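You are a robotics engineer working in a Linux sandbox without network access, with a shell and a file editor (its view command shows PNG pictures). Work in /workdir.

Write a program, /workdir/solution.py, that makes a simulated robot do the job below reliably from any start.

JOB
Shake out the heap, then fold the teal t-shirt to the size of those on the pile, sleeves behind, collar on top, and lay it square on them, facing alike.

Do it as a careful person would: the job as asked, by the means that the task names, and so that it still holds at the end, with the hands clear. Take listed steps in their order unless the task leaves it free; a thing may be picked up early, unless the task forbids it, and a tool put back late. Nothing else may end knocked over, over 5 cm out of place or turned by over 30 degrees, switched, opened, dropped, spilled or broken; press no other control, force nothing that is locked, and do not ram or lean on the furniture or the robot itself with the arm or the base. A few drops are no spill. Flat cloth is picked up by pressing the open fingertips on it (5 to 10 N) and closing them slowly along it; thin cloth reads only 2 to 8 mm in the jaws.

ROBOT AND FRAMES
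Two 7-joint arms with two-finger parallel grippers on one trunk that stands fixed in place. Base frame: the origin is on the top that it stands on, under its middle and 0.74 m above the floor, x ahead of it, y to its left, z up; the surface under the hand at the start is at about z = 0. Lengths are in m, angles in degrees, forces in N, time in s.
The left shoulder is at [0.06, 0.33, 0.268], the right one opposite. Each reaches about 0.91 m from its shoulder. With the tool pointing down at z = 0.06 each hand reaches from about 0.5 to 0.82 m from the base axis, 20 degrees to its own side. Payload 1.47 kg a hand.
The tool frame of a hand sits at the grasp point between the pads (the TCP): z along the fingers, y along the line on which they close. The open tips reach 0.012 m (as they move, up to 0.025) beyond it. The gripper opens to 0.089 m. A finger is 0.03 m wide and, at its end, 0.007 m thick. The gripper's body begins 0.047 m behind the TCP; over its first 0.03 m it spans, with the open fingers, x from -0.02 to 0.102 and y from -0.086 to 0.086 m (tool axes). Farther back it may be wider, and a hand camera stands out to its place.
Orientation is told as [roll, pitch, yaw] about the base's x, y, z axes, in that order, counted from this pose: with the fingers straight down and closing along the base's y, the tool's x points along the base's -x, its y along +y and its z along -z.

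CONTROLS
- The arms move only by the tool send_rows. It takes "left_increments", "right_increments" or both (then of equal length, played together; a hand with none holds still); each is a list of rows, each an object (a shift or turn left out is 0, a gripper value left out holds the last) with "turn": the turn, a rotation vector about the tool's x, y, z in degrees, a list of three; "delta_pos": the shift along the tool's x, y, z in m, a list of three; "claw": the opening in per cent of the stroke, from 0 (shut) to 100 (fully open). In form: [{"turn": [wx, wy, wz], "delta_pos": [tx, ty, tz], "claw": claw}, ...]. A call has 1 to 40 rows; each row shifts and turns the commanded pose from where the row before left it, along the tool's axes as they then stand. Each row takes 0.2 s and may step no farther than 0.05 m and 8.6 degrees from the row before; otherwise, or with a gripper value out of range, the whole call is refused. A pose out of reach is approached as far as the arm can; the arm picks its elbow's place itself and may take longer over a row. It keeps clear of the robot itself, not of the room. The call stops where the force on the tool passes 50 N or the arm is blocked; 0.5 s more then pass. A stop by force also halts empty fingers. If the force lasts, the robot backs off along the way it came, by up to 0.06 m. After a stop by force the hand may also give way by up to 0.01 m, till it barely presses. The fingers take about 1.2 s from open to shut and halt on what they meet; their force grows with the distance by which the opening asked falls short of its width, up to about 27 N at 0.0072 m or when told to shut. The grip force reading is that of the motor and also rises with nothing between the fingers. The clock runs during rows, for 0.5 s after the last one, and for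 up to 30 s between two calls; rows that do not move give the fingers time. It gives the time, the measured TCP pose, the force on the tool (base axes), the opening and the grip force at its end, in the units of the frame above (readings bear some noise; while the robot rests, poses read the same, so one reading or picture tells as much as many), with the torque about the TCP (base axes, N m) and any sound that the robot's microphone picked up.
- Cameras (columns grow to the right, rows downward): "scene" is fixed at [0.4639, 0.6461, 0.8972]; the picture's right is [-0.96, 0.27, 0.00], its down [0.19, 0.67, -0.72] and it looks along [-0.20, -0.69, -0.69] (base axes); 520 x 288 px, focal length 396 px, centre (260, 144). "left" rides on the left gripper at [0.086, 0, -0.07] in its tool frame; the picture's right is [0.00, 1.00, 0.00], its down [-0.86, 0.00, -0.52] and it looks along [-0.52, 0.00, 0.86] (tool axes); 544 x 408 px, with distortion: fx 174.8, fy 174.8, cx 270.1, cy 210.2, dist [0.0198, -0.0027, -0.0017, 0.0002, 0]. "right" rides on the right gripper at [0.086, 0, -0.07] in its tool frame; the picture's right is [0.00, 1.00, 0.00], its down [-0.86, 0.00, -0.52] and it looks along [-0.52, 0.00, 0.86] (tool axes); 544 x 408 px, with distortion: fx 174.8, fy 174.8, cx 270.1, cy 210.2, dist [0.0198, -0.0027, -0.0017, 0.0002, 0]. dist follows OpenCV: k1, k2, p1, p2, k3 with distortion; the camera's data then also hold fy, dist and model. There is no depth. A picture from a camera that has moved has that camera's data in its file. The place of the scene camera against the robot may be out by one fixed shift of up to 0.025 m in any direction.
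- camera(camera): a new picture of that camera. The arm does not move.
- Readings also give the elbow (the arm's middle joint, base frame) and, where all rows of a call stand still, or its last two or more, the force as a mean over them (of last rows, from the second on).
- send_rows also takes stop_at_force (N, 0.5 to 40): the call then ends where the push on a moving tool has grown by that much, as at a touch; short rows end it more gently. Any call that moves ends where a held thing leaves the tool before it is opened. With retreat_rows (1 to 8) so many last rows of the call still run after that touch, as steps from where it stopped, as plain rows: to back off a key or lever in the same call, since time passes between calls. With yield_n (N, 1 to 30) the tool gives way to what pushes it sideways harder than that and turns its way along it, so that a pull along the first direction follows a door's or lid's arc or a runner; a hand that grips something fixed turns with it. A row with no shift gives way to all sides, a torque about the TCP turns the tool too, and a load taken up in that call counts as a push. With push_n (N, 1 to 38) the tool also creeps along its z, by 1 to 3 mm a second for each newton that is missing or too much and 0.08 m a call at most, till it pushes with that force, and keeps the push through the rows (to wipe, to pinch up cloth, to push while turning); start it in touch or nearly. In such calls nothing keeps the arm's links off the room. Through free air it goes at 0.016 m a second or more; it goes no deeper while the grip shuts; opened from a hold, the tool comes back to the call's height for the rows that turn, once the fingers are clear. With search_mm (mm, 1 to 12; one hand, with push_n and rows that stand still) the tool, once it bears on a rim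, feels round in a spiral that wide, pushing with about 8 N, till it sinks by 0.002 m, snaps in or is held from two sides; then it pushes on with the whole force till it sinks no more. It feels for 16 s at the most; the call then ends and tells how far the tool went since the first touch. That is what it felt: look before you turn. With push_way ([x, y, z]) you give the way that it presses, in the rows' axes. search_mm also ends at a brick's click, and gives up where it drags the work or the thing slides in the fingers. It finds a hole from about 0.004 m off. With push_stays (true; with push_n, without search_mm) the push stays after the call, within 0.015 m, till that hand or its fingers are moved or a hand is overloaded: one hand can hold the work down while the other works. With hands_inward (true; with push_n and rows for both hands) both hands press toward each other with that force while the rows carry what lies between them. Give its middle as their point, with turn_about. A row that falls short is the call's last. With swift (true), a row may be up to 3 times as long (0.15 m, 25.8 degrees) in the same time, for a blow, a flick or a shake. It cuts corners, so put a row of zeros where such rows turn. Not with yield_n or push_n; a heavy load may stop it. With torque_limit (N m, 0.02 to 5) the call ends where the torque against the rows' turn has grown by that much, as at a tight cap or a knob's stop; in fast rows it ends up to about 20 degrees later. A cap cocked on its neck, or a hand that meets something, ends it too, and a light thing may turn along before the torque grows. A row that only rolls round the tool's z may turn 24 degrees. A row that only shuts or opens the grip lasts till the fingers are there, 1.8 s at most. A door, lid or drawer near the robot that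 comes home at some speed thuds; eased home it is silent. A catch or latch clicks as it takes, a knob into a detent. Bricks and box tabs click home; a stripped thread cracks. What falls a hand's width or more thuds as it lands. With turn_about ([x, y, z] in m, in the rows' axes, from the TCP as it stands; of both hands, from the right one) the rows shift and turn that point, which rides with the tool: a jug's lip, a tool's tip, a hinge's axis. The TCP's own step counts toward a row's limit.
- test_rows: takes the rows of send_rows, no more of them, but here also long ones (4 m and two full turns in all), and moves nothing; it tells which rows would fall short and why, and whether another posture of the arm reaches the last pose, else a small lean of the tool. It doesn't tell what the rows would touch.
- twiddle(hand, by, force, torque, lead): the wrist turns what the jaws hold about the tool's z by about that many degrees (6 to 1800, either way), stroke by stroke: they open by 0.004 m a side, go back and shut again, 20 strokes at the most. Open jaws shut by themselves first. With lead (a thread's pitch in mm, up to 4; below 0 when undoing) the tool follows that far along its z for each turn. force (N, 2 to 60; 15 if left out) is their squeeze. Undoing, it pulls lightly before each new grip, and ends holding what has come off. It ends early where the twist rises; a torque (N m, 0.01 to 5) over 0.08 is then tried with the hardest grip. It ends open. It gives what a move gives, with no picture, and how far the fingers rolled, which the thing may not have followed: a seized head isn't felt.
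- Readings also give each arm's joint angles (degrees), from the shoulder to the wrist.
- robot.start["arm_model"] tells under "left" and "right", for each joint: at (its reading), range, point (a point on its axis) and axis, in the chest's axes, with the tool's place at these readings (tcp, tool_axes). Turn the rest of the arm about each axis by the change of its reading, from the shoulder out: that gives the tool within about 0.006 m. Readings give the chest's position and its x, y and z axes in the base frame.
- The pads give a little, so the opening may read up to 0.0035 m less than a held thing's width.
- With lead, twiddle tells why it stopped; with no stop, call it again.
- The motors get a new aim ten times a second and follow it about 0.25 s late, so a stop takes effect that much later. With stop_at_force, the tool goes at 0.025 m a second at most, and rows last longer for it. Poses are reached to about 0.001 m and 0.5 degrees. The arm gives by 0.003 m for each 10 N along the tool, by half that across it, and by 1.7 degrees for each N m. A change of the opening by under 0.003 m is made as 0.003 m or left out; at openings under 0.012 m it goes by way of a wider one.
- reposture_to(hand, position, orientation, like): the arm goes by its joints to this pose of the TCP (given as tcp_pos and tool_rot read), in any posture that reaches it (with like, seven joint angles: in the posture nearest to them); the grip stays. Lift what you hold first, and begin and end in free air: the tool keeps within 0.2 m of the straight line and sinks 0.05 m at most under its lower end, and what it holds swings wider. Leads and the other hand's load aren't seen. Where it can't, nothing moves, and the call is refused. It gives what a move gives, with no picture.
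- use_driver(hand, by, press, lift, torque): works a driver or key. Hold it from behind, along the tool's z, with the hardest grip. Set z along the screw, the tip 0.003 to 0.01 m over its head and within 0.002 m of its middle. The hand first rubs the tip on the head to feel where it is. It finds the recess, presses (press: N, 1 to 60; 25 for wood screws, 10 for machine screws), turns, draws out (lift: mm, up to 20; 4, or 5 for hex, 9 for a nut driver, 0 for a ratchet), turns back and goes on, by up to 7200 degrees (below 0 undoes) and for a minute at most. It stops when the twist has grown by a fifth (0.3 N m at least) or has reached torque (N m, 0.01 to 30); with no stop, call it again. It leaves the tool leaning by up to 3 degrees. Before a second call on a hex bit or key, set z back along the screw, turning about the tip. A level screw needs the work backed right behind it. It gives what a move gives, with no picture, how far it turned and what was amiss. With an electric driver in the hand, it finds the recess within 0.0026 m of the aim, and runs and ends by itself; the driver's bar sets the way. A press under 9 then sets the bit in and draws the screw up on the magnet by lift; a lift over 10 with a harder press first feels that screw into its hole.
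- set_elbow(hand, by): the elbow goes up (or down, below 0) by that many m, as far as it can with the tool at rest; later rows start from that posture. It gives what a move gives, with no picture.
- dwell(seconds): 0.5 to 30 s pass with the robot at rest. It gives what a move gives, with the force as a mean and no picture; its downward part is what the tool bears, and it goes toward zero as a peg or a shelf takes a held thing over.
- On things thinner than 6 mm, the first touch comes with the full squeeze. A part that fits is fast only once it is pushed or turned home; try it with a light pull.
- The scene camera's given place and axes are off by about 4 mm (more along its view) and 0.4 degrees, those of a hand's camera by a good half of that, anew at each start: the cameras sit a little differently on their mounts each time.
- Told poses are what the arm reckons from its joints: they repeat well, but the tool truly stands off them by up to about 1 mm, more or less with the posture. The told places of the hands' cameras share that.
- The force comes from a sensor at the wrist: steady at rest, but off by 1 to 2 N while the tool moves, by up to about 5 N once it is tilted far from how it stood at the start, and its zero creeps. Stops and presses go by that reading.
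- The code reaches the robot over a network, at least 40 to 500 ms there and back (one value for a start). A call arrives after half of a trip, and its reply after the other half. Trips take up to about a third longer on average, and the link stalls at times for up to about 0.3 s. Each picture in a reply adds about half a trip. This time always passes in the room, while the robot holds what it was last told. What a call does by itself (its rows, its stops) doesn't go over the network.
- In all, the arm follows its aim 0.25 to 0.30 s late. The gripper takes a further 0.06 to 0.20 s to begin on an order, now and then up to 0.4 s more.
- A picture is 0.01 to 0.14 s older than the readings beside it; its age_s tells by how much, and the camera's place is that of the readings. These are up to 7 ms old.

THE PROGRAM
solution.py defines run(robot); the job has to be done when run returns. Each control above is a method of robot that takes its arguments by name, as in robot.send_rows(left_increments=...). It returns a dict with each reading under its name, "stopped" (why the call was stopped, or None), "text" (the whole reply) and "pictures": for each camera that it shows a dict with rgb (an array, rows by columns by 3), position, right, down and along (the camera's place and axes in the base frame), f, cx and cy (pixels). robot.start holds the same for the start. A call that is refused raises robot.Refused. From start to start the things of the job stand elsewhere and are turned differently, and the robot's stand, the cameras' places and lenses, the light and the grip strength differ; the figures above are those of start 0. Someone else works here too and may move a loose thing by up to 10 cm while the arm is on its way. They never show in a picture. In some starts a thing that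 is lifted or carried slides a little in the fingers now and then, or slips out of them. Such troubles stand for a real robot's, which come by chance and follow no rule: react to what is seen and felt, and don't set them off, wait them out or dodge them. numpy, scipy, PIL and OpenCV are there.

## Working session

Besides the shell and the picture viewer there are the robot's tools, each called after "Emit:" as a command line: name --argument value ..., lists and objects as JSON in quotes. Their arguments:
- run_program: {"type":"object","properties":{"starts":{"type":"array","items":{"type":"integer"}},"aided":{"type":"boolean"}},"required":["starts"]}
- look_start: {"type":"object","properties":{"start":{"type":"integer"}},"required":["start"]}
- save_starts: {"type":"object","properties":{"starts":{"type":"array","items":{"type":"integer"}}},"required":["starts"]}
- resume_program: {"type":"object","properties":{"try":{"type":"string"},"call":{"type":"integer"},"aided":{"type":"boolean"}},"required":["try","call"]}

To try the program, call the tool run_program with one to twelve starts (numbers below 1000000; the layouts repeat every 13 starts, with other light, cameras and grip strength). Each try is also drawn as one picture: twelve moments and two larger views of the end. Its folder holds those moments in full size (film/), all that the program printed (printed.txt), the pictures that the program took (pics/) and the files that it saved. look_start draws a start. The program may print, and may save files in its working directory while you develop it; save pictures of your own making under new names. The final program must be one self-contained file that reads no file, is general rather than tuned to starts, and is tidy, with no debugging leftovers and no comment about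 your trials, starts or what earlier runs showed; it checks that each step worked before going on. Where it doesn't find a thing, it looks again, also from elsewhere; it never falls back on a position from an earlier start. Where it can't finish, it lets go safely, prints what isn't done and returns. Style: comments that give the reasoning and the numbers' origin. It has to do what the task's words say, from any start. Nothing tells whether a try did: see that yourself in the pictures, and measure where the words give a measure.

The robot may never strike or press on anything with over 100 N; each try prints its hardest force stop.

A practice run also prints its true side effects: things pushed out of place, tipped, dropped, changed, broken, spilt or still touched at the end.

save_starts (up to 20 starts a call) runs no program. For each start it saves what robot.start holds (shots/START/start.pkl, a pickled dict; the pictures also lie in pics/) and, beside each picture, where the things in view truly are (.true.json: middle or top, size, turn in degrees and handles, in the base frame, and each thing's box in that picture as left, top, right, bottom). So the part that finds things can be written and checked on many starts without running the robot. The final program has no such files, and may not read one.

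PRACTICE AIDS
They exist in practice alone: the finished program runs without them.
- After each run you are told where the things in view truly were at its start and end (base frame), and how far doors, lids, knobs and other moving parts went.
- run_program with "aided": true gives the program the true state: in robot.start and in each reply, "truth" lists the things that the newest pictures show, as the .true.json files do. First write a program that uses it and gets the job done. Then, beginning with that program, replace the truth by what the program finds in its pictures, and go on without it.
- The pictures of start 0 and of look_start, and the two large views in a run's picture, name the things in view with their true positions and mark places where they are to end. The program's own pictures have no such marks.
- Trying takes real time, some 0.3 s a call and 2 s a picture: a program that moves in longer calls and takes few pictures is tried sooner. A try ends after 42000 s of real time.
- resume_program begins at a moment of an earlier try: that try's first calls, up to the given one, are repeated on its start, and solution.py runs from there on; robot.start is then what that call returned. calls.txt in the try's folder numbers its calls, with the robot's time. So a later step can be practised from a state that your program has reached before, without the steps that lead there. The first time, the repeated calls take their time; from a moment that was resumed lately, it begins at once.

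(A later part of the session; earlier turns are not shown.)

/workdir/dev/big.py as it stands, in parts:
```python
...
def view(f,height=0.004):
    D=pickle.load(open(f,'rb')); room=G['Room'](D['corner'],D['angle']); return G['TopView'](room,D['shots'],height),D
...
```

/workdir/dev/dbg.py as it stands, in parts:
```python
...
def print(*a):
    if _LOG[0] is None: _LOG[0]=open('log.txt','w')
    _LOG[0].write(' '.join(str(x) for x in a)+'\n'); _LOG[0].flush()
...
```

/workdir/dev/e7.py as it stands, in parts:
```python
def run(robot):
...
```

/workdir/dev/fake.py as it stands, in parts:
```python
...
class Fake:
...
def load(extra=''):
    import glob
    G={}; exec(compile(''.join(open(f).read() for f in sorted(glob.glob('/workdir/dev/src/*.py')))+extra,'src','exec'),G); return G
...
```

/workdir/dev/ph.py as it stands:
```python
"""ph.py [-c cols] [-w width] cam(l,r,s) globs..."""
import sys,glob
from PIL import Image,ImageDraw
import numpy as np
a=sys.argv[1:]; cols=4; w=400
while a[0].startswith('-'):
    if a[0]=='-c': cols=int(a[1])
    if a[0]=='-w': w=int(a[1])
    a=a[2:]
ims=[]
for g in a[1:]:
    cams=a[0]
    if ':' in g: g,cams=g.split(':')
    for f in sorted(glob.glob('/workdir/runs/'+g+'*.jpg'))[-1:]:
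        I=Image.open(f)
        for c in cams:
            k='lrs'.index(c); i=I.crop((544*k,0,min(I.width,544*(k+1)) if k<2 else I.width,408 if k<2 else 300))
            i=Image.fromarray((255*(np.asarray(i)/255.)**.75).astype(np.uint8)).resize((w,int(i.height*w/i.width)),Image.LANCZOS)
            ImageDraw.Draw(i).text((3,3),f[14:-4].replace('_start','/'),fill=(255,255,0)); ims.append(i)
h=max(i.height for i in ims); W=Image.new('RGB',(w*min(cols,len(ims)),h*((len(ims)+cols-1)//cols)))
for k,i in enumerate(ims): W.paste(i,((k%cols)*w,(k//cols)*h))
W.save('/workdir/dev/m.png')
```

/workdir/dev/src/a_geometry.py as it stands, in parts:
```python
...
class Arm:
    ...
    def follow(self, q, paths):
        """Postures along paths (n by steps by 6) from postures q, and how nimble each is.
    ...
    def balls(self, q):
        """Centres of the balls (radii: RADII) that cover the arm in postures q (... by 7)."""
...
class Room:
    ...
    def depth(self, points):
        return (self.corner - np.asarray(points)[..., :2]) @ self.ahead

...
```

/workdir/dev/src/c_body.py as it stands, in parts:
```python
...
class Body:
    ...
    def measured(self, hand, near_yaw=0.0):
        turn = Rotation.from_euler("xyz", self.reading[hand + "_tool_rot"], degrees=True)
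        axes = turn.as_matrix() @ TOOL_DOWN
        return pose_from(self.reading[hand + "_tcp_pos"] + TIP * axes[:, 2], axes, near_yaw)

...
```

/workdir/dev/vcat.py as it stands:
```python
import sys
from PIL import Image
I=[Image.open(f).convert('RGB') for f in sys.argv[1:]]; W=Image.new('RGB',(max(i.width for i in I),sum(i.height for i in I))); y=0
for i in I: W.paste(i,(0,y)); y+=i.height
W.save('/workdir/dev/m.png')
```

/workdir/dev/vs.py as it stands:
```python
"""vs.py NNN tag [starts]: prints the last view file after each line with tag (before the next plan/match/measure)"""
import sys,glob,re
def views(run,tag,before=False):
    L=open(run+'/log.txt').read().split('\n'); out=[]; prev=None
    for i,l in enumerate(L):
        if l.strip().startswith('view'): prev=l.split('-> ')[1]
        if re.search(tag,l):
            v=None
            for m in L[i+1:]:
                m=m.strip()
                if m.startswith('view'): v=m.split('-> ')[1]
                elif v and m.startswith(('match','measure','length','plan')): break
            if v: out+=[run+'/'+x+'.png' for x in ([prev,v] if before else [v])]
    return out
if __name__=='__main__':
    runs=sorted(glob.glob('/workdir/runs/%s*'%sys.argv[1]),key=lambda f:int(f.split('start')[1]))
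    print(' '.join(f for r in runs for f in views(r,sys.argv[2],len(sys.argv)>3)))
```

```bash
cd /workdir/dev; python3 sm.py 011; ls ../runs/011_start4 | head -80 | tr '\n' ' '; tail -30 ../runs/011_start4/log.txt | cut -c1-250; python3 - <<'E'
import pickle,glob
f=sorted(glob.glob('/workdir/runs/011_start4/*end.pkl'))[-1]
D=pickle.load(open(f,'rb'))
for t in D['all']: print(t)
E
```

```text
0 t 309 real 5008 : M.028/.31 L.34 L.39 S.40 M.069/.53 flap S.34 M.052/.39p L.32 L.38 S.40 M.069/.49 S.30 M.099/.60p S.35 M.114/.70 S.35 END time limit
1 t 325 real 5010 : M.028/.28 L.33 REFUSED reposture_to it found no way there; nothing moved REFUSED reposture_to it found no way there; nothing moved REFUSED reposture_to it found no way there; nothing moved FAILED why=it found no way there; nothing moved M.043/.38 L.38 S.37 M.072/.58 flap S.34 M.091/.55p S.29 M.091/.42 L.37 S.42 M.047/.38 L.44 END time limit
2 t 275 real 5004 : M.027/.30 L.38 S.42 M.069/.65 flap S.26 M.056/.43 L.45 S.45 M.070/.55 flap S.33 M.057/.42 L.44 S.43 M.082/.40 END time limit
3 t 371 real 5611 : M.027/.29 L.36 S.36 M.063/.46 L.38 S.42 M.073/.60 S.35 M.102/.67p S.35 M.117/.76 S.35 M.119/.78p S.36 TRICK [.149x.433x.917] THE HEM [.170x.243x.859] ON PILE
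4 t 252 real 4352 : M.028/.31 L.35 L.36 S.36 M.071/.66 S.34 M.115/.69p S.36 TRICK [.138x.438x.874] ON PILE
6 t 314 real 5001 : no pile pile was not seen whole M.028/.32 L.41 S.41 M.092/.43 L.45 S.45 M.080/.41 L.40 S.45 M.055/.42 L.43 S.45 M.089/.74 S.32 M.103/.57p S.33 M.109/.55 END time limit
7 t 282 real 4435 : M.028/.29 L.38 S.37 M.066/.69 S.33 M.099/.54 S.35 M.115/.68p S.36 TRICK [.152x.441x.898] ON PILE
8 t 290 real 5024 : M.028/.34 L.28 L.36 S.39 M.091/.70p flap S.28 M.072/.50 flap S.21 M.055/.40 L.43 S.43 M.054/.36 L.43 S.45 M.089/.65p flap S.35 END time limit
9 t 326 real 5162 : M.028/.33 L.40 S.42 M.066/.61 STOP( stopped in row 7 (right hand): the held thin) S.30 FAILED right hand holds no cloth M.029/.38 L.44 S.45 M.088/.68 S.33 M.121/.62p S.35 M.118/.59 S.35 M.116/.62p S.36 TRICK [.147x.423x.896] THE HEM [.183x.227x.858] ON PILE
10 t 379 real 5946 : M.024/.26 L.41 S.41 M.062/.44 L.44 S.45 M.091/.76p flap S.35 M.097/.59 S.35 M.118/.77p S.36 TRICK [.153x.441x.786] M.053/.41 L.19 L.29 L.42 S.45 M.082/.49p S.32 END time limit
11 t 366 real 5945 : M.025/.26 ## left hand out of reach, appro FAILED left hand fell short of its goal M.022/.28 L.39 S.45 M.064/.58 S.35 M.109/.73p S.36 TRICK [.177x.443x.870] THE HEM [.253x.239x.794] STOP( stopped in row 4 (right hand): the arm was b) ## the right forearm leant on so FAILED why=stopped in row 4 (right hand): the arm was blocke M.029/.28 L.38 S.40 M.076/.44 L.27 L.37 END time limit
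12 t 329 real 5006 : M.028/.29 L.42 S.45 M.082/.71p flap S.33 M.113/.65 S.35 M.122/.69p S.35 M.106/.46 L.43 S.45 M.098/.75p flap S.35 M.096/.57 S.35 M.107/.61p END time limit
calls.txt film film.png log.txt pics printed.txt solution.py state.txt v01_view.pkl v01_view.png v02_view.pkl v02_view.png v03_view.pkl v03_view.png v04_view.pkl v04_view.png v05_stretched.jpg v06_spread.jpg v07_view.pkl v07_view.png v08_stretched.jpg v09_doubling.jpg v10_spread.jpg v11_view.pkl v11_view.png v12_packet_pinched.jpg v13_packet_half.jpg v14_packet_up.jpg v15_over_pile.jpg v16_on_pile.jpg v17_released.jpg v18_end.pkl v18_end.png     measure width=0.138 length=0.438 fill=0.874
[100] t=196.9 real=3221 repost | R (0.366 0.982 0.300) F[0.0, 0.2, -0.2] g39.9
[102] t=199.0 real=3226 repost | R (0.296 0.934 0.300) F[-0.1, 0.5, 0.2] g39.9
    pile pile=mid [ 0.014 -0.548] w0.185 l0.226 top0.039 yaw-73.8
    plan what=carrying the folded shirt margin=-0.096 cost=439.713 cpu 16
    plan what=carrying the folded shirt margin=0.003 cost=29.238 cpu 16
[104] t=203.2 real=3238 repost | L (0.229 -0.029 0.187) F[-0.6, 0.5, -0.6] g40.3
[105] t=206.3 real=3245 repost | R (0.132 0.656 0.185) F[-0.2, 0.0, -0.1] g39.9
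[106] t=207.8 real=3248 repost | R (0.130 0.575 0.160) F[-0.1, -0.1, 0.2] g39.9
[107] t=209.2 real=3252 repost | R (0.217 0.410 0.114) F[0.1, 0.2, -0.4] g39.9
[108] t=210.5 real=3260 | R (0.216 0.410 0.041) F[-0.3, 0.0, 0.1] g39.9
[109] t=213.7 real=3372 | R (0.217 0.409 0.031) F[0.5, -1.7, 10.5] g9.2
[110] t=214.8 real=3421 | R (0.217 0.409 0.031) F[0.6, -1.5, 9.9] g9.2
    packet pinched  | h (0.269 0.222 0.002) (0.241 0.209 0.015) (0.186 0.515 0.011) (0.257 0.506 0.001) n (0.207 0.606 0.010) open 0.36 top 0.032 -> v12_packet_pinched
[114] t=218.7 real=3582 | R (0.218 0.394 0.116) F[-0.6, 0.3, -0.5] g7.6
    packet half  | h (0.272 0.275 0.002) (0.242 0.261 0.014) (0.195 0.484 0.016) (0.266 0.472 0.001) n (0.213 0.574 0.009) open 0.29 top 0.115 -> v13_packet_half
[118] t=222.2 real=3684 | R (0.216 0.390 0.251) F[-0.3, 0.1, -0.3] g7.3
    packet up  | h (0.261 0.384 0.047) (0.224 0.384 0.039) (0.195 0.439 0.132) (0.284 0.388 0.093) n (0.223 0.451 0.046) open 0.1 top 0.251 -> v14_packet_up
[122] t=231.6 real=3928 | R (0.277 0.890 0.307) F[-0.1, 0.5, -0.4] g5.6
    over pile  | h (0.312 0.945 0.086) (0.324 0.935 0.090) (0.291 0.870 0.165) (0.300 0.972 0.130) n (0.277 0.889 0.076) open 0.1 top 0.299 -> v15_over_pile
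[126] t=237.5 real=4092 | R (0.459 0.981 0.088) F[4.1, 1.6, 9.6] g5.0
    on pile  | h (0.340 0.933 0.060) (0.357 0.935 0.062) (0.407 0.907 0.075) (0.351 0.987 0.050) n (0.321 0.894 0.051) open 0.2 top 0.105 -> v16_on_pile
[130] t=241.7 real=4279 | R (0.460 0.981 0.092) F[-2.1, -0.4, 7.1] g21.1
[131] t=243.1 real=4331 | R (0.435 0.973 0.163) F[-0.4, 0.2, 0.0] g22.8
[132] t=244.6 real=4337 | R (0.435 0.973 0.163) F[0.0, 0.2, -0.2] g39.6
    released  | h (0.337 0.933 0.053) (0.349 0.932 0.058) (0.402 0.902 0.077) (0.351 0.987 0.051) n (0.314 0.884 0.051) open 0.22 top 0.094 -> v17_released
[136] t=248.8 real=4346 repost | R (0.481 1.002 0.233) F[0.3, 0.3, -0.2] g39.6
[137] t=250.7 real=4349 repost | R (0.552 0.909 0.265) F[-0.2, 0.1, -0.1] g39.6
[138] t=252.7 real=4352 repost | R (0.469 0.878 0.281) F[0.0, 0.2, -0.1] g39.6
    end  | h (0.337 0.933 0.053) (0.349 0.932 0.058) (0.402 0.902 0.077) (0.351 0.987 0.051) n (0.314 0.884 0.051) open 0.22 top 0.094 -> v18_end
{'name': 'teal t-shirt', 'centre': [-0.001, -0.54, 0.068], 'corners': [[-0.115, -0.511, 0.076], [-0.083, -0.619, 0.065], [0.11, -0.583, 0.061], [0.114, -0.447, 0.058]], 'top_z': 0.094, 'own_corners': [[0.077, -0.539, 0.053], [0.065, -0.536, 0.058], [0.017, -0.499, 0.077], [0.055, -0.59, 0.051]], 'lies_open': 0.22, 'neck': [0.106, -0.494, 0.051]}
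{'name': 'folded teal t-shirt', 'centre': [0.015, -0.547, 0.039], 'size': [0.189, 0.229, 0.021], 'yaw': -75.0, 'tilt': 0, 'foot_top_z': [0.029, 0.05]}
{'name': 'display board', 'centre': [0.018, -0.544, 0.004], 'size': [0.224, 0.27, 0.008], 'yaw': -76.0, 'tilt': 0, 'foot_top_z': [0.0, 0.008]}
```

```bash
cd /workdir/dev; python3 big.py -c 2 -p .0007 -s '(.4,.4)' -z .065 011_start4/v18_end $(ls ../runs/011_start7/*end.pkl); cp m.png m0.png; python3 ph.py -c 4 -w 330 r 011_start4/v12 011_start4/v14:l 011_start4/v14:s 011_start4/v15:s 011_start4/v16:s 011_start4/v16 011_start4/v17:s 011_start4/v17; cp m.png m1.png; python3 vcat.py m0.png m1.png
```

```text
(no output)
```

View /workdir/dev/m.png

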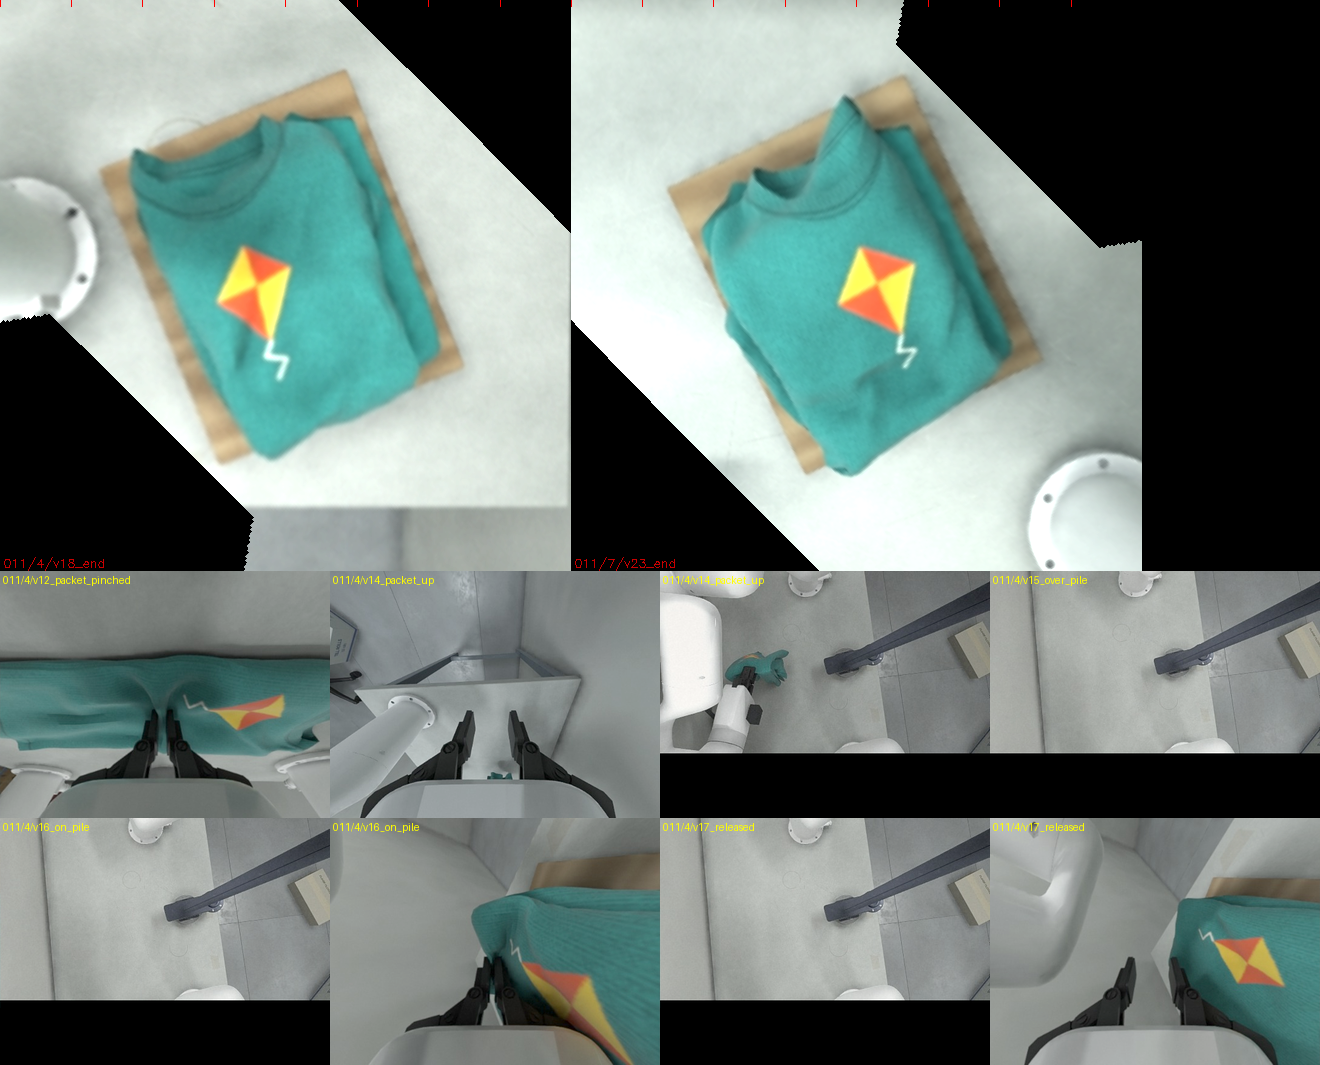

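```bash
cd /workdir/dev; python3 big.py -c 4 -p .0015 -s '(.5,.54)' $(python3 vs.py 011 'lay=DoubleBack' b)
```

```text
(no output)
```

View /workdir/dev/m.png

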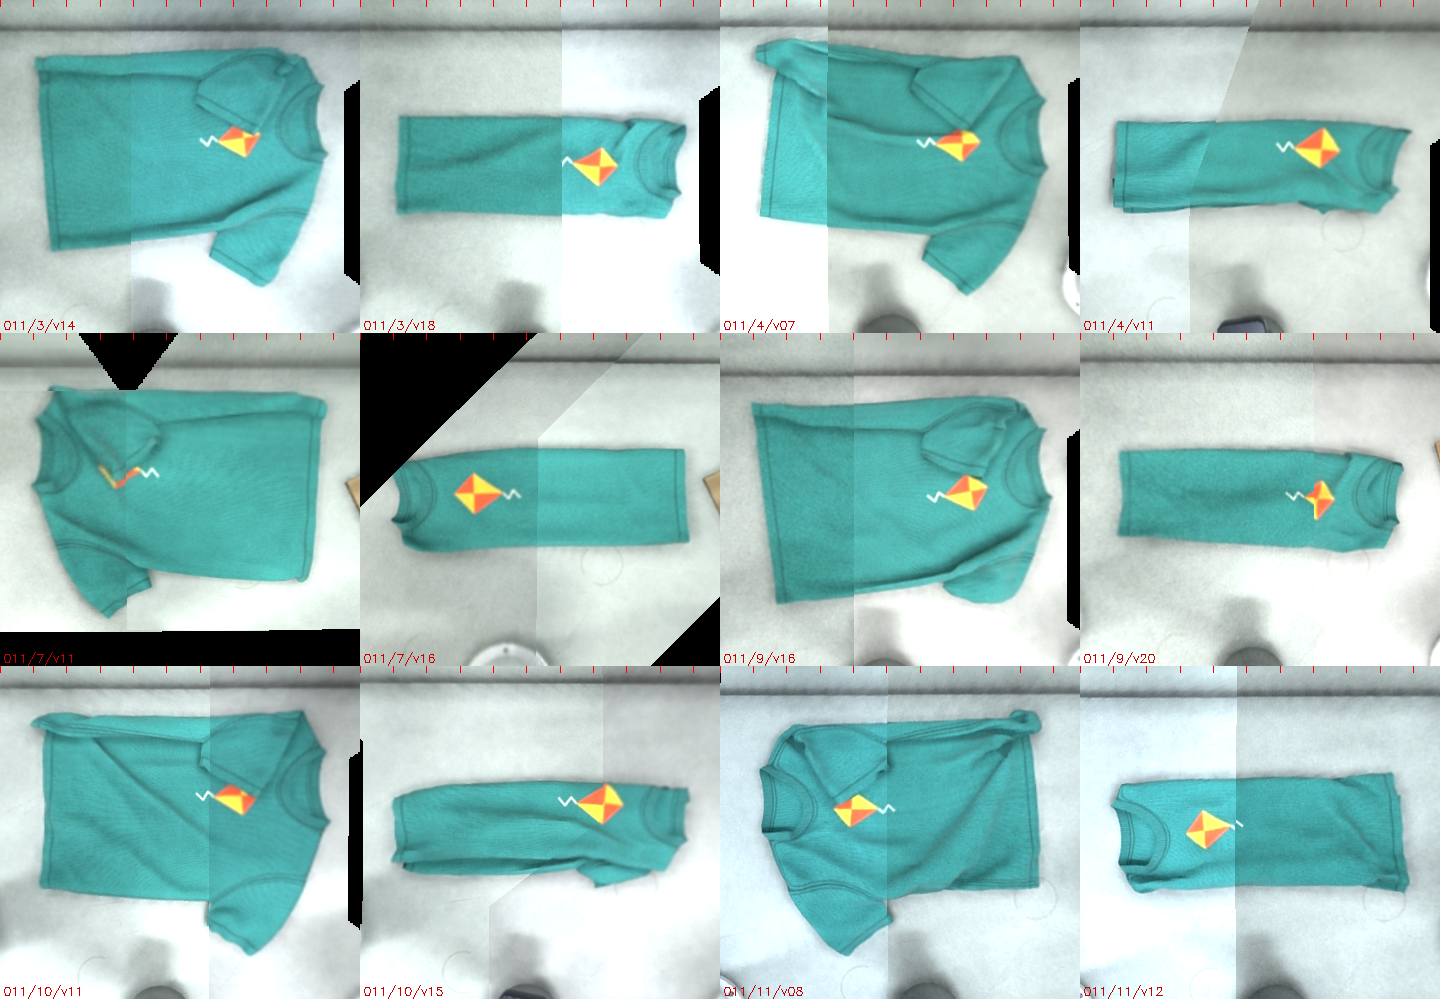

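```bash
cd /workdir/dev; ls ../runs/011_start4/film; python3 - <<'E'
from PIL import Image
import glob
ims=[]
for s in (4,7,9):
    I=Image.open(f'/workdir/runs/011_start{s}/film.png'); print(I.size)
    w,h=I.size; ims.append(I.crop((0,int(h*0.56),w,h)))
W=Image.new('RGB',(ims[0].width,sum(i.height for i in ims)))
y=0
for i in ims: W.paste(i,(0,y)); y+=i.height
W.save('m.png')
E
cat t14.py | head -40; grep -n -A6 -B8 'arm was b' ../runs/011_start11/log.txt | cut -c1-330 | head -30
```

```text
00_0s.png
01_23s.png
02_43s.png
03_70s.png
04_89s.png
05_112s.png
06_132s.png
07_157s.png
08_177s.png
09_208s.png
10_224s.png
11_253s.png
(1280, 1000)
(1280, 1000)
(1280, 1000)
import fake,pickle,glob,numpy as np,sys
G=fake.load(); R=pickle.load(open('rooms.pkl','rb')); out=[]
for run in sorted(glob.glob('/workdir/runs/0*/state.txt')):
    i=int(run.split('start')[1].split('/')[0])%13; room=G['Room'](R[i]['corner'],R[i]['angle']); b=G['Body'](fake.Fake(i,G),room); last={}
    for l in open(run):
        d=eval(l,{'array':np.array,'np':np})
        for h in ('left','right'):
            q=d[h+'_joint angles']
            if last.get(h)==q: continue
            last[h]=q; B=b.arms[h].balls(np.radians(q)); dp=room.depth(B); z=B[:,2]
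            o,be=dp-.26,.64-z; c=np.where((o>0)&(be>0),np.hypot(o,be),np.maximum(o,be))-G['Arm'].RADII; k=c.argmin()
            hit=any('leant' in x and h in x for x in d)
            if c[k]<.03 or hit: out.append((c[k],run[14:-10].replace('_start','/'),d['n'],h[0],int(k),'(%.3f %.2f %.3f)'%(dp[k],room.run(B[k]),z[k]),'HIT'*hit))
out.sort()
seen=set()
for o in out:
    if (o[1],o[4]) in seen and not o[-1]: continue
    seen.add((o[1],o[4])); print('%.3f'%o[0],*o[1:])
138-[137] t=222.5 real=4151 repost | R (0.180 0.357 0.115) F[0.1, -0.2, -0.1] g39.9
139-[138] t=223.6 real=4158 | R (0.179 0.356 0.044) F[-0.1, 0.0, -0.3] g47.2
140-[139] t=226.6 real=4218 | R (0.180 0.333 0.029) F[-0.6, -2.9, 8.6] g4.3
141-    packet pinched  | h (0.303 0.225 0.005) (0.136 0.207 0.001) (0.181 0.179 0.001) (0.222 0.217 0.007) n (0.198 0.140 0.002) open 0.31 top 0.048 -> v16_packet_pinched
142-[143] t=228.7 real=4267 | R (0.188 0.261 0.120) F[0.4, 1.1, 0.5] g4.3
143-    packet half  | h (0.304 0.222 0.004) (0.135 0.206 0.001) (0.181 0.179 0.001) (0.223 0.215 0.007) n (0.199 0.135 0.002) open 0.26 top 0.117 -> v17_packet_half
144-[147] t=230.8 real=4312 | R (0.195 0.219 0.260) F[0.1, 1.0, 0.5] g4.3
145-    packet up  | h (0.227 0.255 0.032) (0.121 0.247 0.048) (0.154 0.240 0.041) (0.284 0.211 0.008) n (0.175 0.204 0.025) open 0.16 top 0.255 -> v18_packet_up
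146:[151] t=232.5 real=4342 | R (0.198 0.279 0.277) F[0.1, 0.8, 0.4] g4.3 STOP stopped in row 4 (right hand): the arm was blocked; the commanded pose is now the measured one ## the right forearm leant on something, up to 50 N:  ## hardest press of base, trunk or arm so far: 48 N ## stops so far: 1
147:    FAILED why=stopped in row 4 (right hand): the arm was blocked; the commanded pose is now the measured one
148-[152] t=235.6 real=4386 repost | L (0.683 -0.380 0.211) F[0.3, 0.2, -0.2] g39.6 ## hardest press of base, trunk or arm so far: 48 N ## stops so far: 1
149-[153] t=237.2 real=4412 | R (0.194 0.278 0.099) F[-0.4, 1.6, 4.2] g4.3 ## hardest press of base, trunk or arm so far: 48 N ## stops so far: 1
150-[154] t=238.4 real=4430 | R (0.195 0.278 0.098) F[-0.5, 1.3, 3.7] g22.4 ## hardest press of base, trunk or arm so far: 48 N ## stops so far: 1
151-[155] t=239.7 real=4447 | R (0.212 0.266 0.168) F[-0.4, 1.4, 3.5] g22.4 ## hardest press of base, trunk or arm so far: 48 N ## stops so far: 1
152-[156] t=240.9 real=4455 | R (0.212 0.266 0.168) F[-0.4, 1.5, 3.7] g40.3 ## hardest press of base, trunk or arm so far: 48 N ## stops so far: 1
153-[157] t=243.0 real=4459 repost | R (0.145 0.530 0.299) F[-0.2, -0.3, -0.5] g40.3 ## hardest press of base, trunk or arm so far: 48 N ## stops so far: 1
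```

View /workdir/dev/m.png

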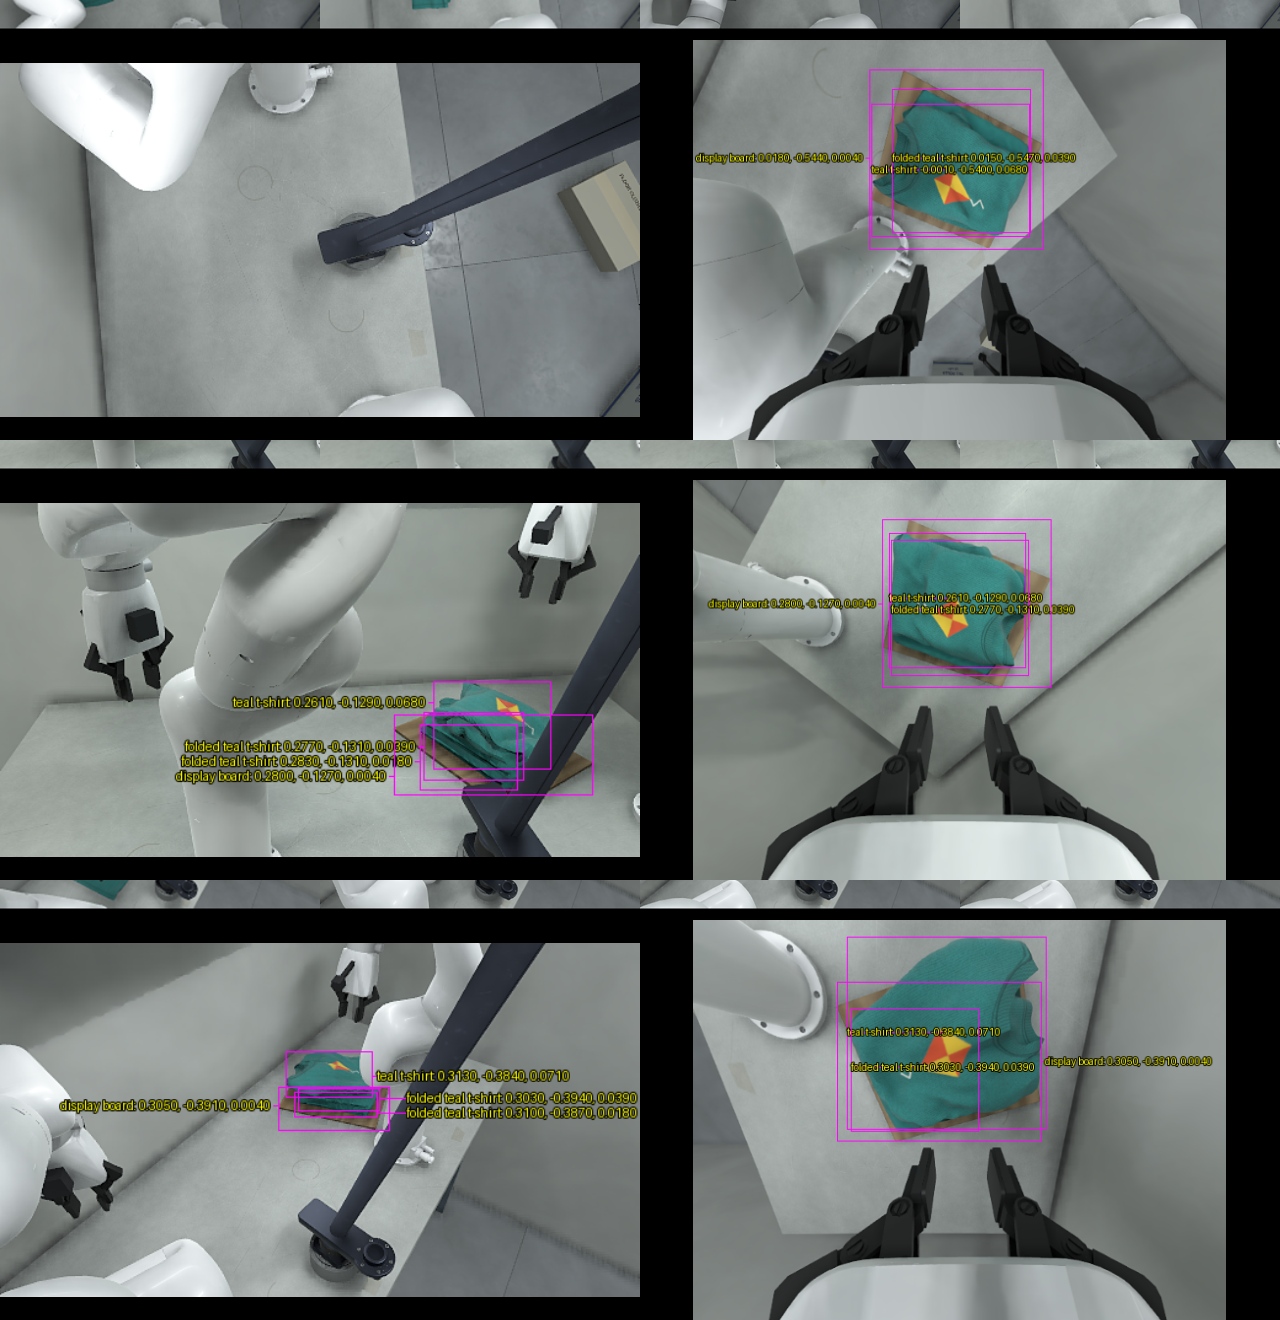

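```bash
cd /workdir/dev; cat > t16.py <<'E'
import fake,pickle,numpy as np
from scipy.spatial.transform import Rotation as Ro
G=fake.load(); R=pickle.load(open('rooms.pkl','rb')); i=11
room=G['Room'](R[i]['corner'],R[i]['angle']); b=G['Body'](fake.Fake(i,G),room)
S=[eval(l,{'array':np.array,'np':np}) for l in open('/workdir/runs/011_start11/state.txt')]
k=[j for j,d in enumerate(S) if d['n']==151][0]
p,d=S[k-1],S[k]; arm=b.arms['right']
print(p['right_joint angles'],d['right_joint angles'],d['right_elbow'],[x for x in d if 'leant' in x], d[[x for x in d if 'leant' in x][0]])
b.reading.update(p); a=b.measured('right'); ax=G['pose_axes'](a); tcp=a[:3]-.025*ax[:,2]; P=[]
for r in d['kw']['right_increments'][:10]:
    tcp=tcp+ax@r['delta_pos']; ax=ax@Ro.from_rotvec(r['turn'],degrees=True).as_matrix(); P.append(G['pose_from'](tcp+.025*ax[:,2],ax,a[3]))
q,_=arm.follow(np.radians(p['right_joint angles']),np.array(P)[None])
def show(q,t):
    B=arm.balls(q); print(t,np.degrees(q).round(0),' '.join('%d(%.2f %.2f %.3f)'%(j,room.depth(B[j]),room.run(B[j]),B[j,2]) for j in (5,7,8,9,10,13)),'tip %.3f %.3f %.3f'%(room.depth(B[-1]),room.run(B[-1]),B[-1,2]))
show(np.radians(p['right_joint angles']),'before')
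for j in (0,1,2,3,5,8): show(q[0,j],j+1)
show(np.radians(d['right_joint angles']),'meas')
B=b.arms['left'].balls(np.radians(d['left_joint angles'])); print('left',G['nearest'](B,arm.balls(np.radians(d['right_joint angles']))))
print('post',room.depth([0,0]),room.run([0,0]),'R base',room.depth(arm.base),room.run(arm.base))
st=pickle.load(open('/workdir/shots/11/start.pkl','rb')); c=st['pictures']['scene']['position']; print('cam',room.depth(c),room.run(c),c[2])
E
python3 t16.py; python3 t14.py | head -24
```

```text
[65.4, 27.6, 4.3, 75.1, -18.9, 104.3, 75.1] [62.2, 7.7, 3.7, 99.0, -15.4, 91.9, 81.1] [0.0989, -0.2479, 0.551] ['the right forearm leant on something, up to 50 N'] 
before [ 65.  28.   4.  75. -19. 104.  75.] 5(0.33 0.51 0.503) 7(0.32 0.46 0.570) 8(0.30 0.38 0.553) 9(0.29 0.31 0.537) 10(0.28 0.24 0.521) 13(0.27 0.17 0.504) tip 0.199 0.219 0.260
1 [ 64.  17.   4.  88. -17.  98.  78.] 5(0.33 0.56 0.532) 7(0.32 0.50 0.596) 8(0.31 0.42 0.576) 9(0.29 0.35 0.557) 10(0.28 0.28 0.537) 13(0.26 0.21 0.518) tip 0.199 0.248 0.270
2 [ 62.   8.   4.  98. -16.  92.  81.] 5(0.34 0.60 0.551) 7(0.33 0.54 0.614) 8(0.31 0.47 0.592) 9(0.30 0.40 0.572) 10(0.28 0.33 0.551) 13(0.26 0.26 0.530) tip 0.200 0.277 0.280
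3 [ 61.  -1.   3. 107. -14.  88.  83.] 5(0.36 0.64 0.562) 7(0.34 0.58 0.625) 8(0.32 0.51 0.603) 9(0.30 0.44 0.583) 10(0.28 0.37 0.562) 13(0.26 0.30 0.541) tip 0.200 0.306 0.290
4 [ 60.  -9.   2. 114. -12.  85.  84.] 5(0.37 0.68 0.566) 7(0.35 0.63 0.630) 8(0.33 0.55 0.609) 9(0.30 0.49 0.590) 10(0.28 0.42 0.570) 13(0.26 0.35 0.550) tip 0.200 0.334 0.299
6 [ 58. -25.  -1. 127.  -9.  81.  86.] 5(0.40 0.76 0.555) 7(0.37 0.71 0.623) 8(0.34 0.64 0.608) 9(0.32 0.58 0.594) 10(0.29 0.51 0.580) 13(0.26 0.44 0.565) tip 0.200 0.392 0.318
9 [ 53. -46.  -9. 141.  -7.  77.  86.] 5(0.44 0.85 0.509) 7(0.41 0.81 0.582) 8(0.36 0.75 0.574) 9(0.33 0.68 0.567) 10(0.29 0.62 0.560) 13(0.25 0.56 0.552) tip 0.185 0.468 0.318
meas [ 62.   8.   4.  99. -15.  92.  81.] 5(0.34 0.60 0.551) 7(0.33 0.54 0.614) 8(0.31 0.47 0.591) 9(0.30 0.40 0.571) 10(0.28 0.33 0.549) 13(0.26 0.26 0.527) tip 0.201 0.279 0.277
left 0.16555718
post 0.4880000000000002 0.3749999999999643 R base 0.36878688019554706 0.688423438923235
cam 0.7704444676101884 0.7765961811526207 0.7496
-0.009 009/2 1 l 9 (0.260 0.27 0.599) 
-0.009 010/2 1 l 9 (0.260 0.27 0.599) 
-0.009 011/2 1 l 9 (0.260 0.27 0.599) 
-0.006 009/7 1 r 11 (0.260 0.85 0.601) 
-0.006 010/7 1 r 11 (0.260 0.85 0.601) 
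-0.006 011/7 1 r 11 (0.260 0.85 0.601) 
-0.003 009/10 2 r 14 (0.233 0.94 0.598) 
-0.003 010/10 2 r 14 (0.233 0.94 0.598) 
-0.003 011/10 3 r 14 (0.233 0.94 0.598) 
-0.002 009/12 1 l 9 (0.292 0.28 0.605) 
-0.002 010/12 1 l 9 (0.292 0.28 0.605) 
-0.002 011/12 1 l 9 (0.292 0.28 0.605) 
-0.002 009/12 1 r 14 (0.218 0.96 0.597) 
-0.002 010/12 1 r 14 (0.218 0.96 0.597) 
-0.002 011/12 1 r 14 (0.218 0.96 0.597) 
-0.002 009/0 1 l 9 (0.284 0.25 0.599) 
-0.002 010/0 1 l 9 (0.284 0.25 0.599) 
-0.002 011/0 1 l 9 (0.284 0.25 0.599) 
-0.002 009/3 1 l 7 (0.258 0.22 0.590) 
-0.002 010/3 1 l 7 (0.258 0.22 0.590) 
-0.002 011/3 1 l 7 (0.258 0.22 0.590) 
-0.000 009/10 1 l 7 (0.254 0.22 0.588) 
-0.000 010/10 1 l 7 (0.254 0.22 0.588) 
-0.000 011/10 1 l 7 (0.254 0.22 0.588) 
```

```bash
cd /workdir/dev; cat > t17.py <<'E'
import fake,pickle,glob,numpy as np,sys
G=fake.load(); R=pickle.load(open('rooms.pkl','rb')); out=[]
for run in sorted(glob.glob('/workdir/runs/0*/state.txt')):
    i=int(run.split('start')[1].split('/')[0])%13; room=G['Room'](R[i]['corner'],R[i]['angle']); b=G['Body'](fake.Fake(i,G),room); last={}
    for l in open(run):
        d=eval(l,{'array':np.array,'np':np})
        for h in ('left','right'):
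            q=d[h+'_joint angles']
            if last.get(h)==q: continue
            last[h]=q; B=b.arms[h].balls(np.radians(q)); dp=room.depth(B); z=B[:,2]; r=G['Arm'].RADII; rn=room.run(B)
            be=np.maximum(0,.65-z); c=np.where((be<r-.008)&(rn>.1)&(rn<1.1),dp-np.sqrt(np.maximum(0,r*r-be*be)),9); k=c.argmin()
            hit=any('leant' in x and h in x for x in d)
            if c[k]<.36 or hit: out.append((c[k],run[14:-10].replace('_start','/'),d['n'],h[0],int(k),'(%.3f %.2f %.3f)'%(dp[k],room.run(B[k]),z[k]),'HIT'*hit))
out.sort(); seen=set()
for o in out:
    key=(o[1][4:],o[4],o[5])
    if key in seen and not o[-1]: continue
    seen.add(key); print('%.3f'%o[0],*o[1:])
E
python3 t17.py | head -30; cat t15.py
```

```text
0.274 009/4 17 r 7 (0.304 0.83 0.608) 
0.275 009/2 1 l 8 (0.307 0.22 0.612) 
0.279 009/0 17 r 7 (0.309 0.82 0.608) 
0.285 009/5 31 r 7 (0.315 0.99 0.607) 
0.286 010/5 114 r 7 (0.316 0.99 0.607) 
0.286 009/12 1 l 8 (0.325 0.22 0.618) 
0.286 010/5 10 r 7 (0.316 0.99 0.608) 
0.287 010/5 11 r 7 (0.317 0.99 0.608) 
0.287 011/6 3 l 7 (0.317 0.18 0.607) 
0.288 010/6 3 l 7 (0.318 0.18 0.608) 
0.288 009/6 3 l 7 (0.318 0.18 0.607) 
0.289 011/8 126 l 12 (0.328 0.45 0.628) 
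0.292 009/5 98 r 7 (0.331 1.00 0.616) 
0.292 011/11 152 r 7 (0.330 0.54 0.614) 
0.292 011/8 125 l 12 (0.330 0.45 0.625) 
0.292 011/11 151 r 7 (0.330 0.54 0.614) HIT
0.295 009/5 1 r 8 (0.331 0.98 0.616) 
0.297 009/9 54 l 12 (0.325 0.38 0.615) 
0.297 010/3 105 l 12 (0.336 0.40 0.626) 
0.298 009/9 55 l 12 (0.325 0.39 0.614) 
0.299 010/3 106 l 12 (0.337 0.40 0.626) 
0.302 009/5 3 r 7 (0.341 1.03 0.616) 
0.302 010/5 57 r 7 (0.344 1.00 0.619) 
0.303 009/5 97 r 7 (0.336 0.95 0.609) 
0.304 010/6 30 l 7 (0.344 0.23 0.617) 
0.305 011/6 30 l 7 (0.344 0.23 0.616) 
0.305 010/6 31 l 7 (0.345 0.23 0.617) 
0.306 011/6 31 l 7 (0.346 0.23 0.617) 
0.306 009/5 92 r 7 (0.343 0.97 0.614) 
0.306 009/5 89 r 7 (0.344 0.97 0.614) 
import fake,pickle,numpy as np,cv2
from PIL import Image
G=fake.load(); P,c,a=pickle.load(open('../runs/012_start11/shelf.pkl','rb')); room=G['Room'](c,a); ims=[]
for p in P:
    im=cv2.resize((255*(p['rgb']/255.)**.55).astype(np.uint8),None,fx=1.4,fy=1.4,interpolation=cv2.INTER_CUBIC)
    for d in(0,.26):
        for r in np.arange(0,1.21,.1):
            u,v,s=G['project'](p,np.array([[*room.place(d,r),.64]]))
            if s[0]: cv2.circle(im,(int(u[0]*1.4),int(v[0]*1.4)),2,(255,0,0),-1); cv2.putText(im,'%.1f'%r,(int(u[0]*1.4),int(v[0]*1.4)-4),0,.35,(255,255,0),1)
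    ims.append(im); print(room.depth(p['position']),room.run(p['position']),p['position'][2])
while len(ims)%2: ims.append(ims[0]*0)
Image.fromarray(np.vstack([np.hstack(ims[i:i+2]) for i in range(0,len(ims),2)])).save('m.png')Traceback (most recent call last):
  File "/workdir/dev/t17.py", line 18, in <module>
    seen.add(key); print('%.3f'%o[0],*o[1:])
                   ~~~~~^^^^^^^^^^^^^^^^^^^^
BrokenPipeError: [Errno 32] Broken pipe
```

```bash
cd /workdir/dev; sed -i 's/for d in(0,.26)/for d in(0,.2,.3)/; s/,.64\]\]/,.65]]/; s/fx=1.4,fy=1.4/fx=1.3,fy=1.3/; s/\*1\.4/*1.3/g' t15.py; python3 t15.py
```

```text
0.24794403029205253 0.2954501466673495 0.2904
0.25823091732283143 0.4501146544098047 0.291
0.21904283325524562 0.46675178358258645 0.2324
0.19771426920824206 0.9961294392837814 0.2929
```

View /workdir/dev/m.png

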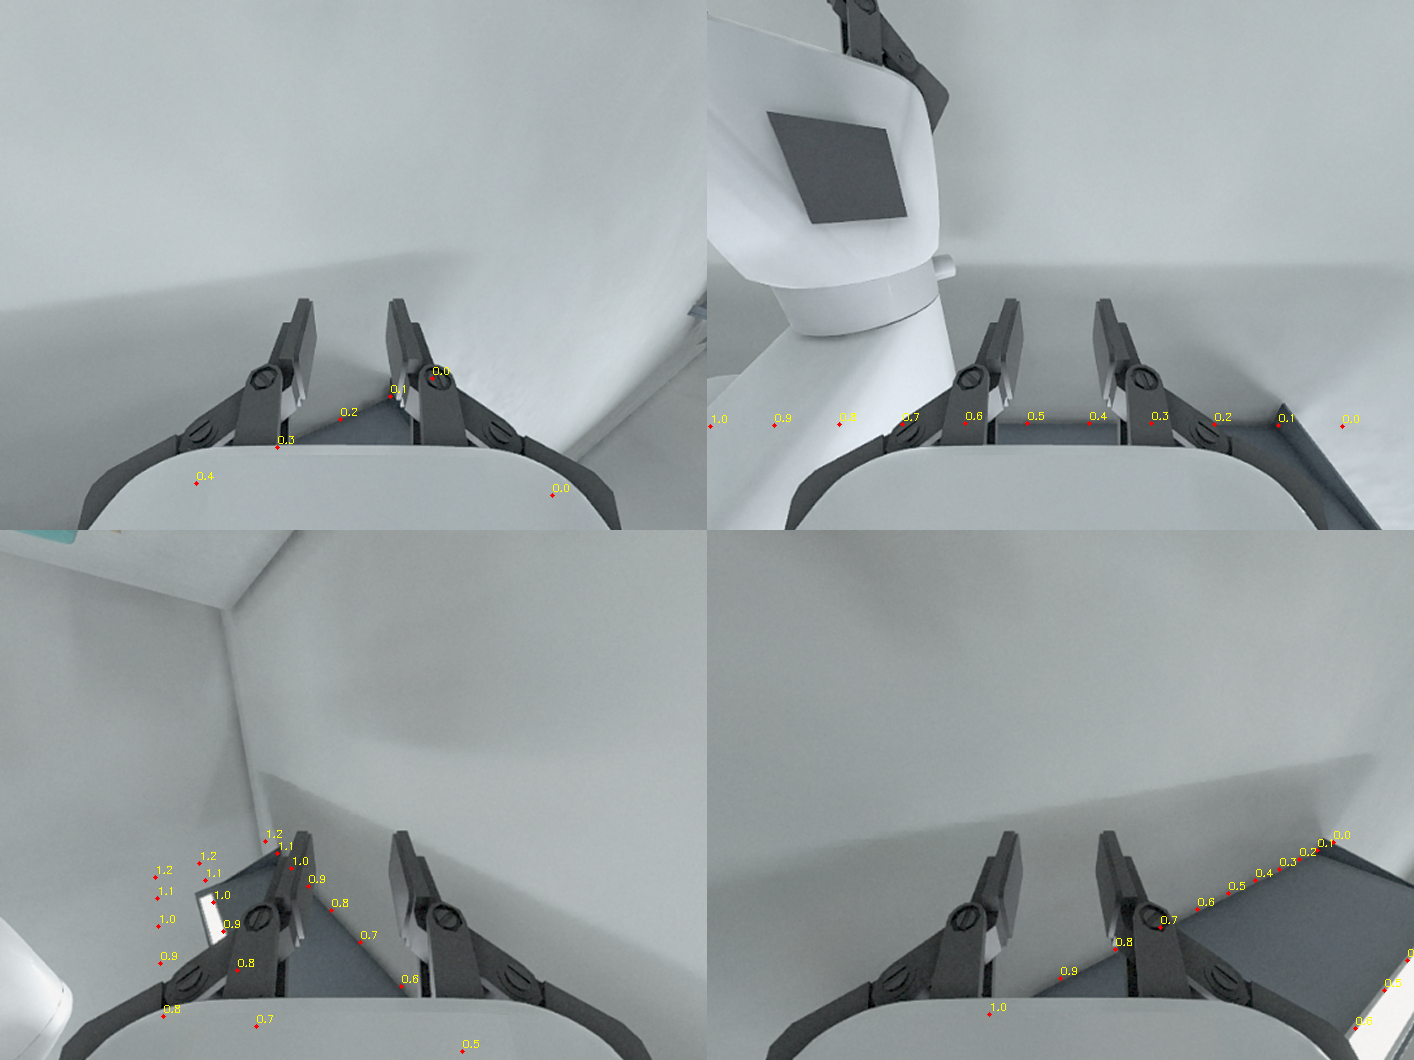

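```bash
cd /workdir/runs; cat 011_start11/printed.txt | cut -c1-400 | tail -12; sed -n '149,153p' 011_start11/calls.txt | cut -c1-300; grep -l leant */state.txt */printed.txt; cd ../dev; python3 - <<'E'
import pickle,numpy as np,fake
R=pickle.load(open('rooms.pkl','rb')); G=fake.load()
for i in range(13):
    r=G['Room'](R[i]['corner'],R[i]['angle']); print(i,'angle %.1f post %.3f %.3f'%(r.angle,r.depth([0,0]),r.run([0,0])),'L %.2f %.2f R %.2f %.2f'%(r.depth([.06,.33]),r.run([.06,.33]),r.depth([.06,-.33]),r.run([.06,-.33])))
import glob
D=pickle.load(open(glob.glob('../runs/011_start11/*view.pkl')[0],'rb')); print(D['corner'],D['angle'],R[11])
E
```

```text
149 231.0 s camera
150 231.2 s camera
151 232.5 s send_rows
152 235.6 s reposture_to
153 237.2 s send_rows
007_start6/state.txt
009_start10/state.txt
011_start11/state.txt
003_start2/printed.txt
004_start6/printed.txt
0 angle -9.5 post 0.504 0.410 L 0.50 0.07 R 0.39 0.73
1 angle 2.0 post 0.544 0.740 L 0.47 0.41 R 0.50 1.07
2 angle 0.8 post 0.500 0.390 L 0.44 0.06 R 0.44 0.72
3 angle 10.8 post 0.508 0.390 L 0.39 0.08 R 0.51 0.73
4 angle -8.0 post 0.488 0.410 L 0.47 0.07 R 0.38 0.73
5 angle -12.0 post 0.512 0.790 L 0.52 0.45 R 0.38 1.10
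6 angle 11.2 post 0.484 0.380 L 0.36 0.07 R 0.49 0.72
7 angle -2.0 post 0.536 0.740 L 0.49 0.41 R 0.46 1.07
8 angle -2.2 post 0.536 0.455 L 0.49 0.12 R 0.46 0.78
9 angle 6.5 post 0.484 0.395 L 0.39 0.07 R 0.46 0.73
10 angle 12.0 post 0.508 0.370 L 0.38 0.06 R 0.52 0.71
11 angle -10.5 post 0.488 0.375 L 0.49 0.04 R 0.37 0.69
12 angle 8.0 post 0.496 0.385 L 0.39 0.07 R 0.48 0.72
[0.5442337 0.2805186] -10.5 {'corner': array([0.54816672, 0.27978965]), 'angle': np.float64(-10.5), 'T': {'teal t-shirt0.032': {'name': 'teal t-shirt', 'centre': [0.15, 0.056, 0.032], 'corners': [[0.042, 0.106, 0.003], [0.132, -0.035, 0.006], [0.251, 0.019, 0.004], [0.169, 0.174, 0.005]], 'top_z': 0.11, 'own_corners': [[0.133, 0.015, 0.001], [0.122, 0.067, 0.002], [0.158, 0.169, 0.001], [0.196, 0.009, 0.001]], 'lies_open': 0.19, 'neck': [0.159, 0.09, 0.044], 'box': [306, -2, 418, 64]}, 'folded teal t-shirt0.039': {'name': 'folded teal t-shirt', 'centre': [0.06, -0.54, 0.039], 'size': [0.189, 0.229, 0.021], 'yaw': -96.0, 'tilt': 0, 'foot_top_z': [0.029, 0.05]}, 'folded teal t-shirt0.018': {'name': 'folded teal t-shirt', 'centre': [0.07, -0.538, 0.018], 'size': [0.189, 0.229, 0.021], 'yaw': -98.0, 'tilt': 0, 'foot_top_z': [0.006, 0.03]}}}
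```

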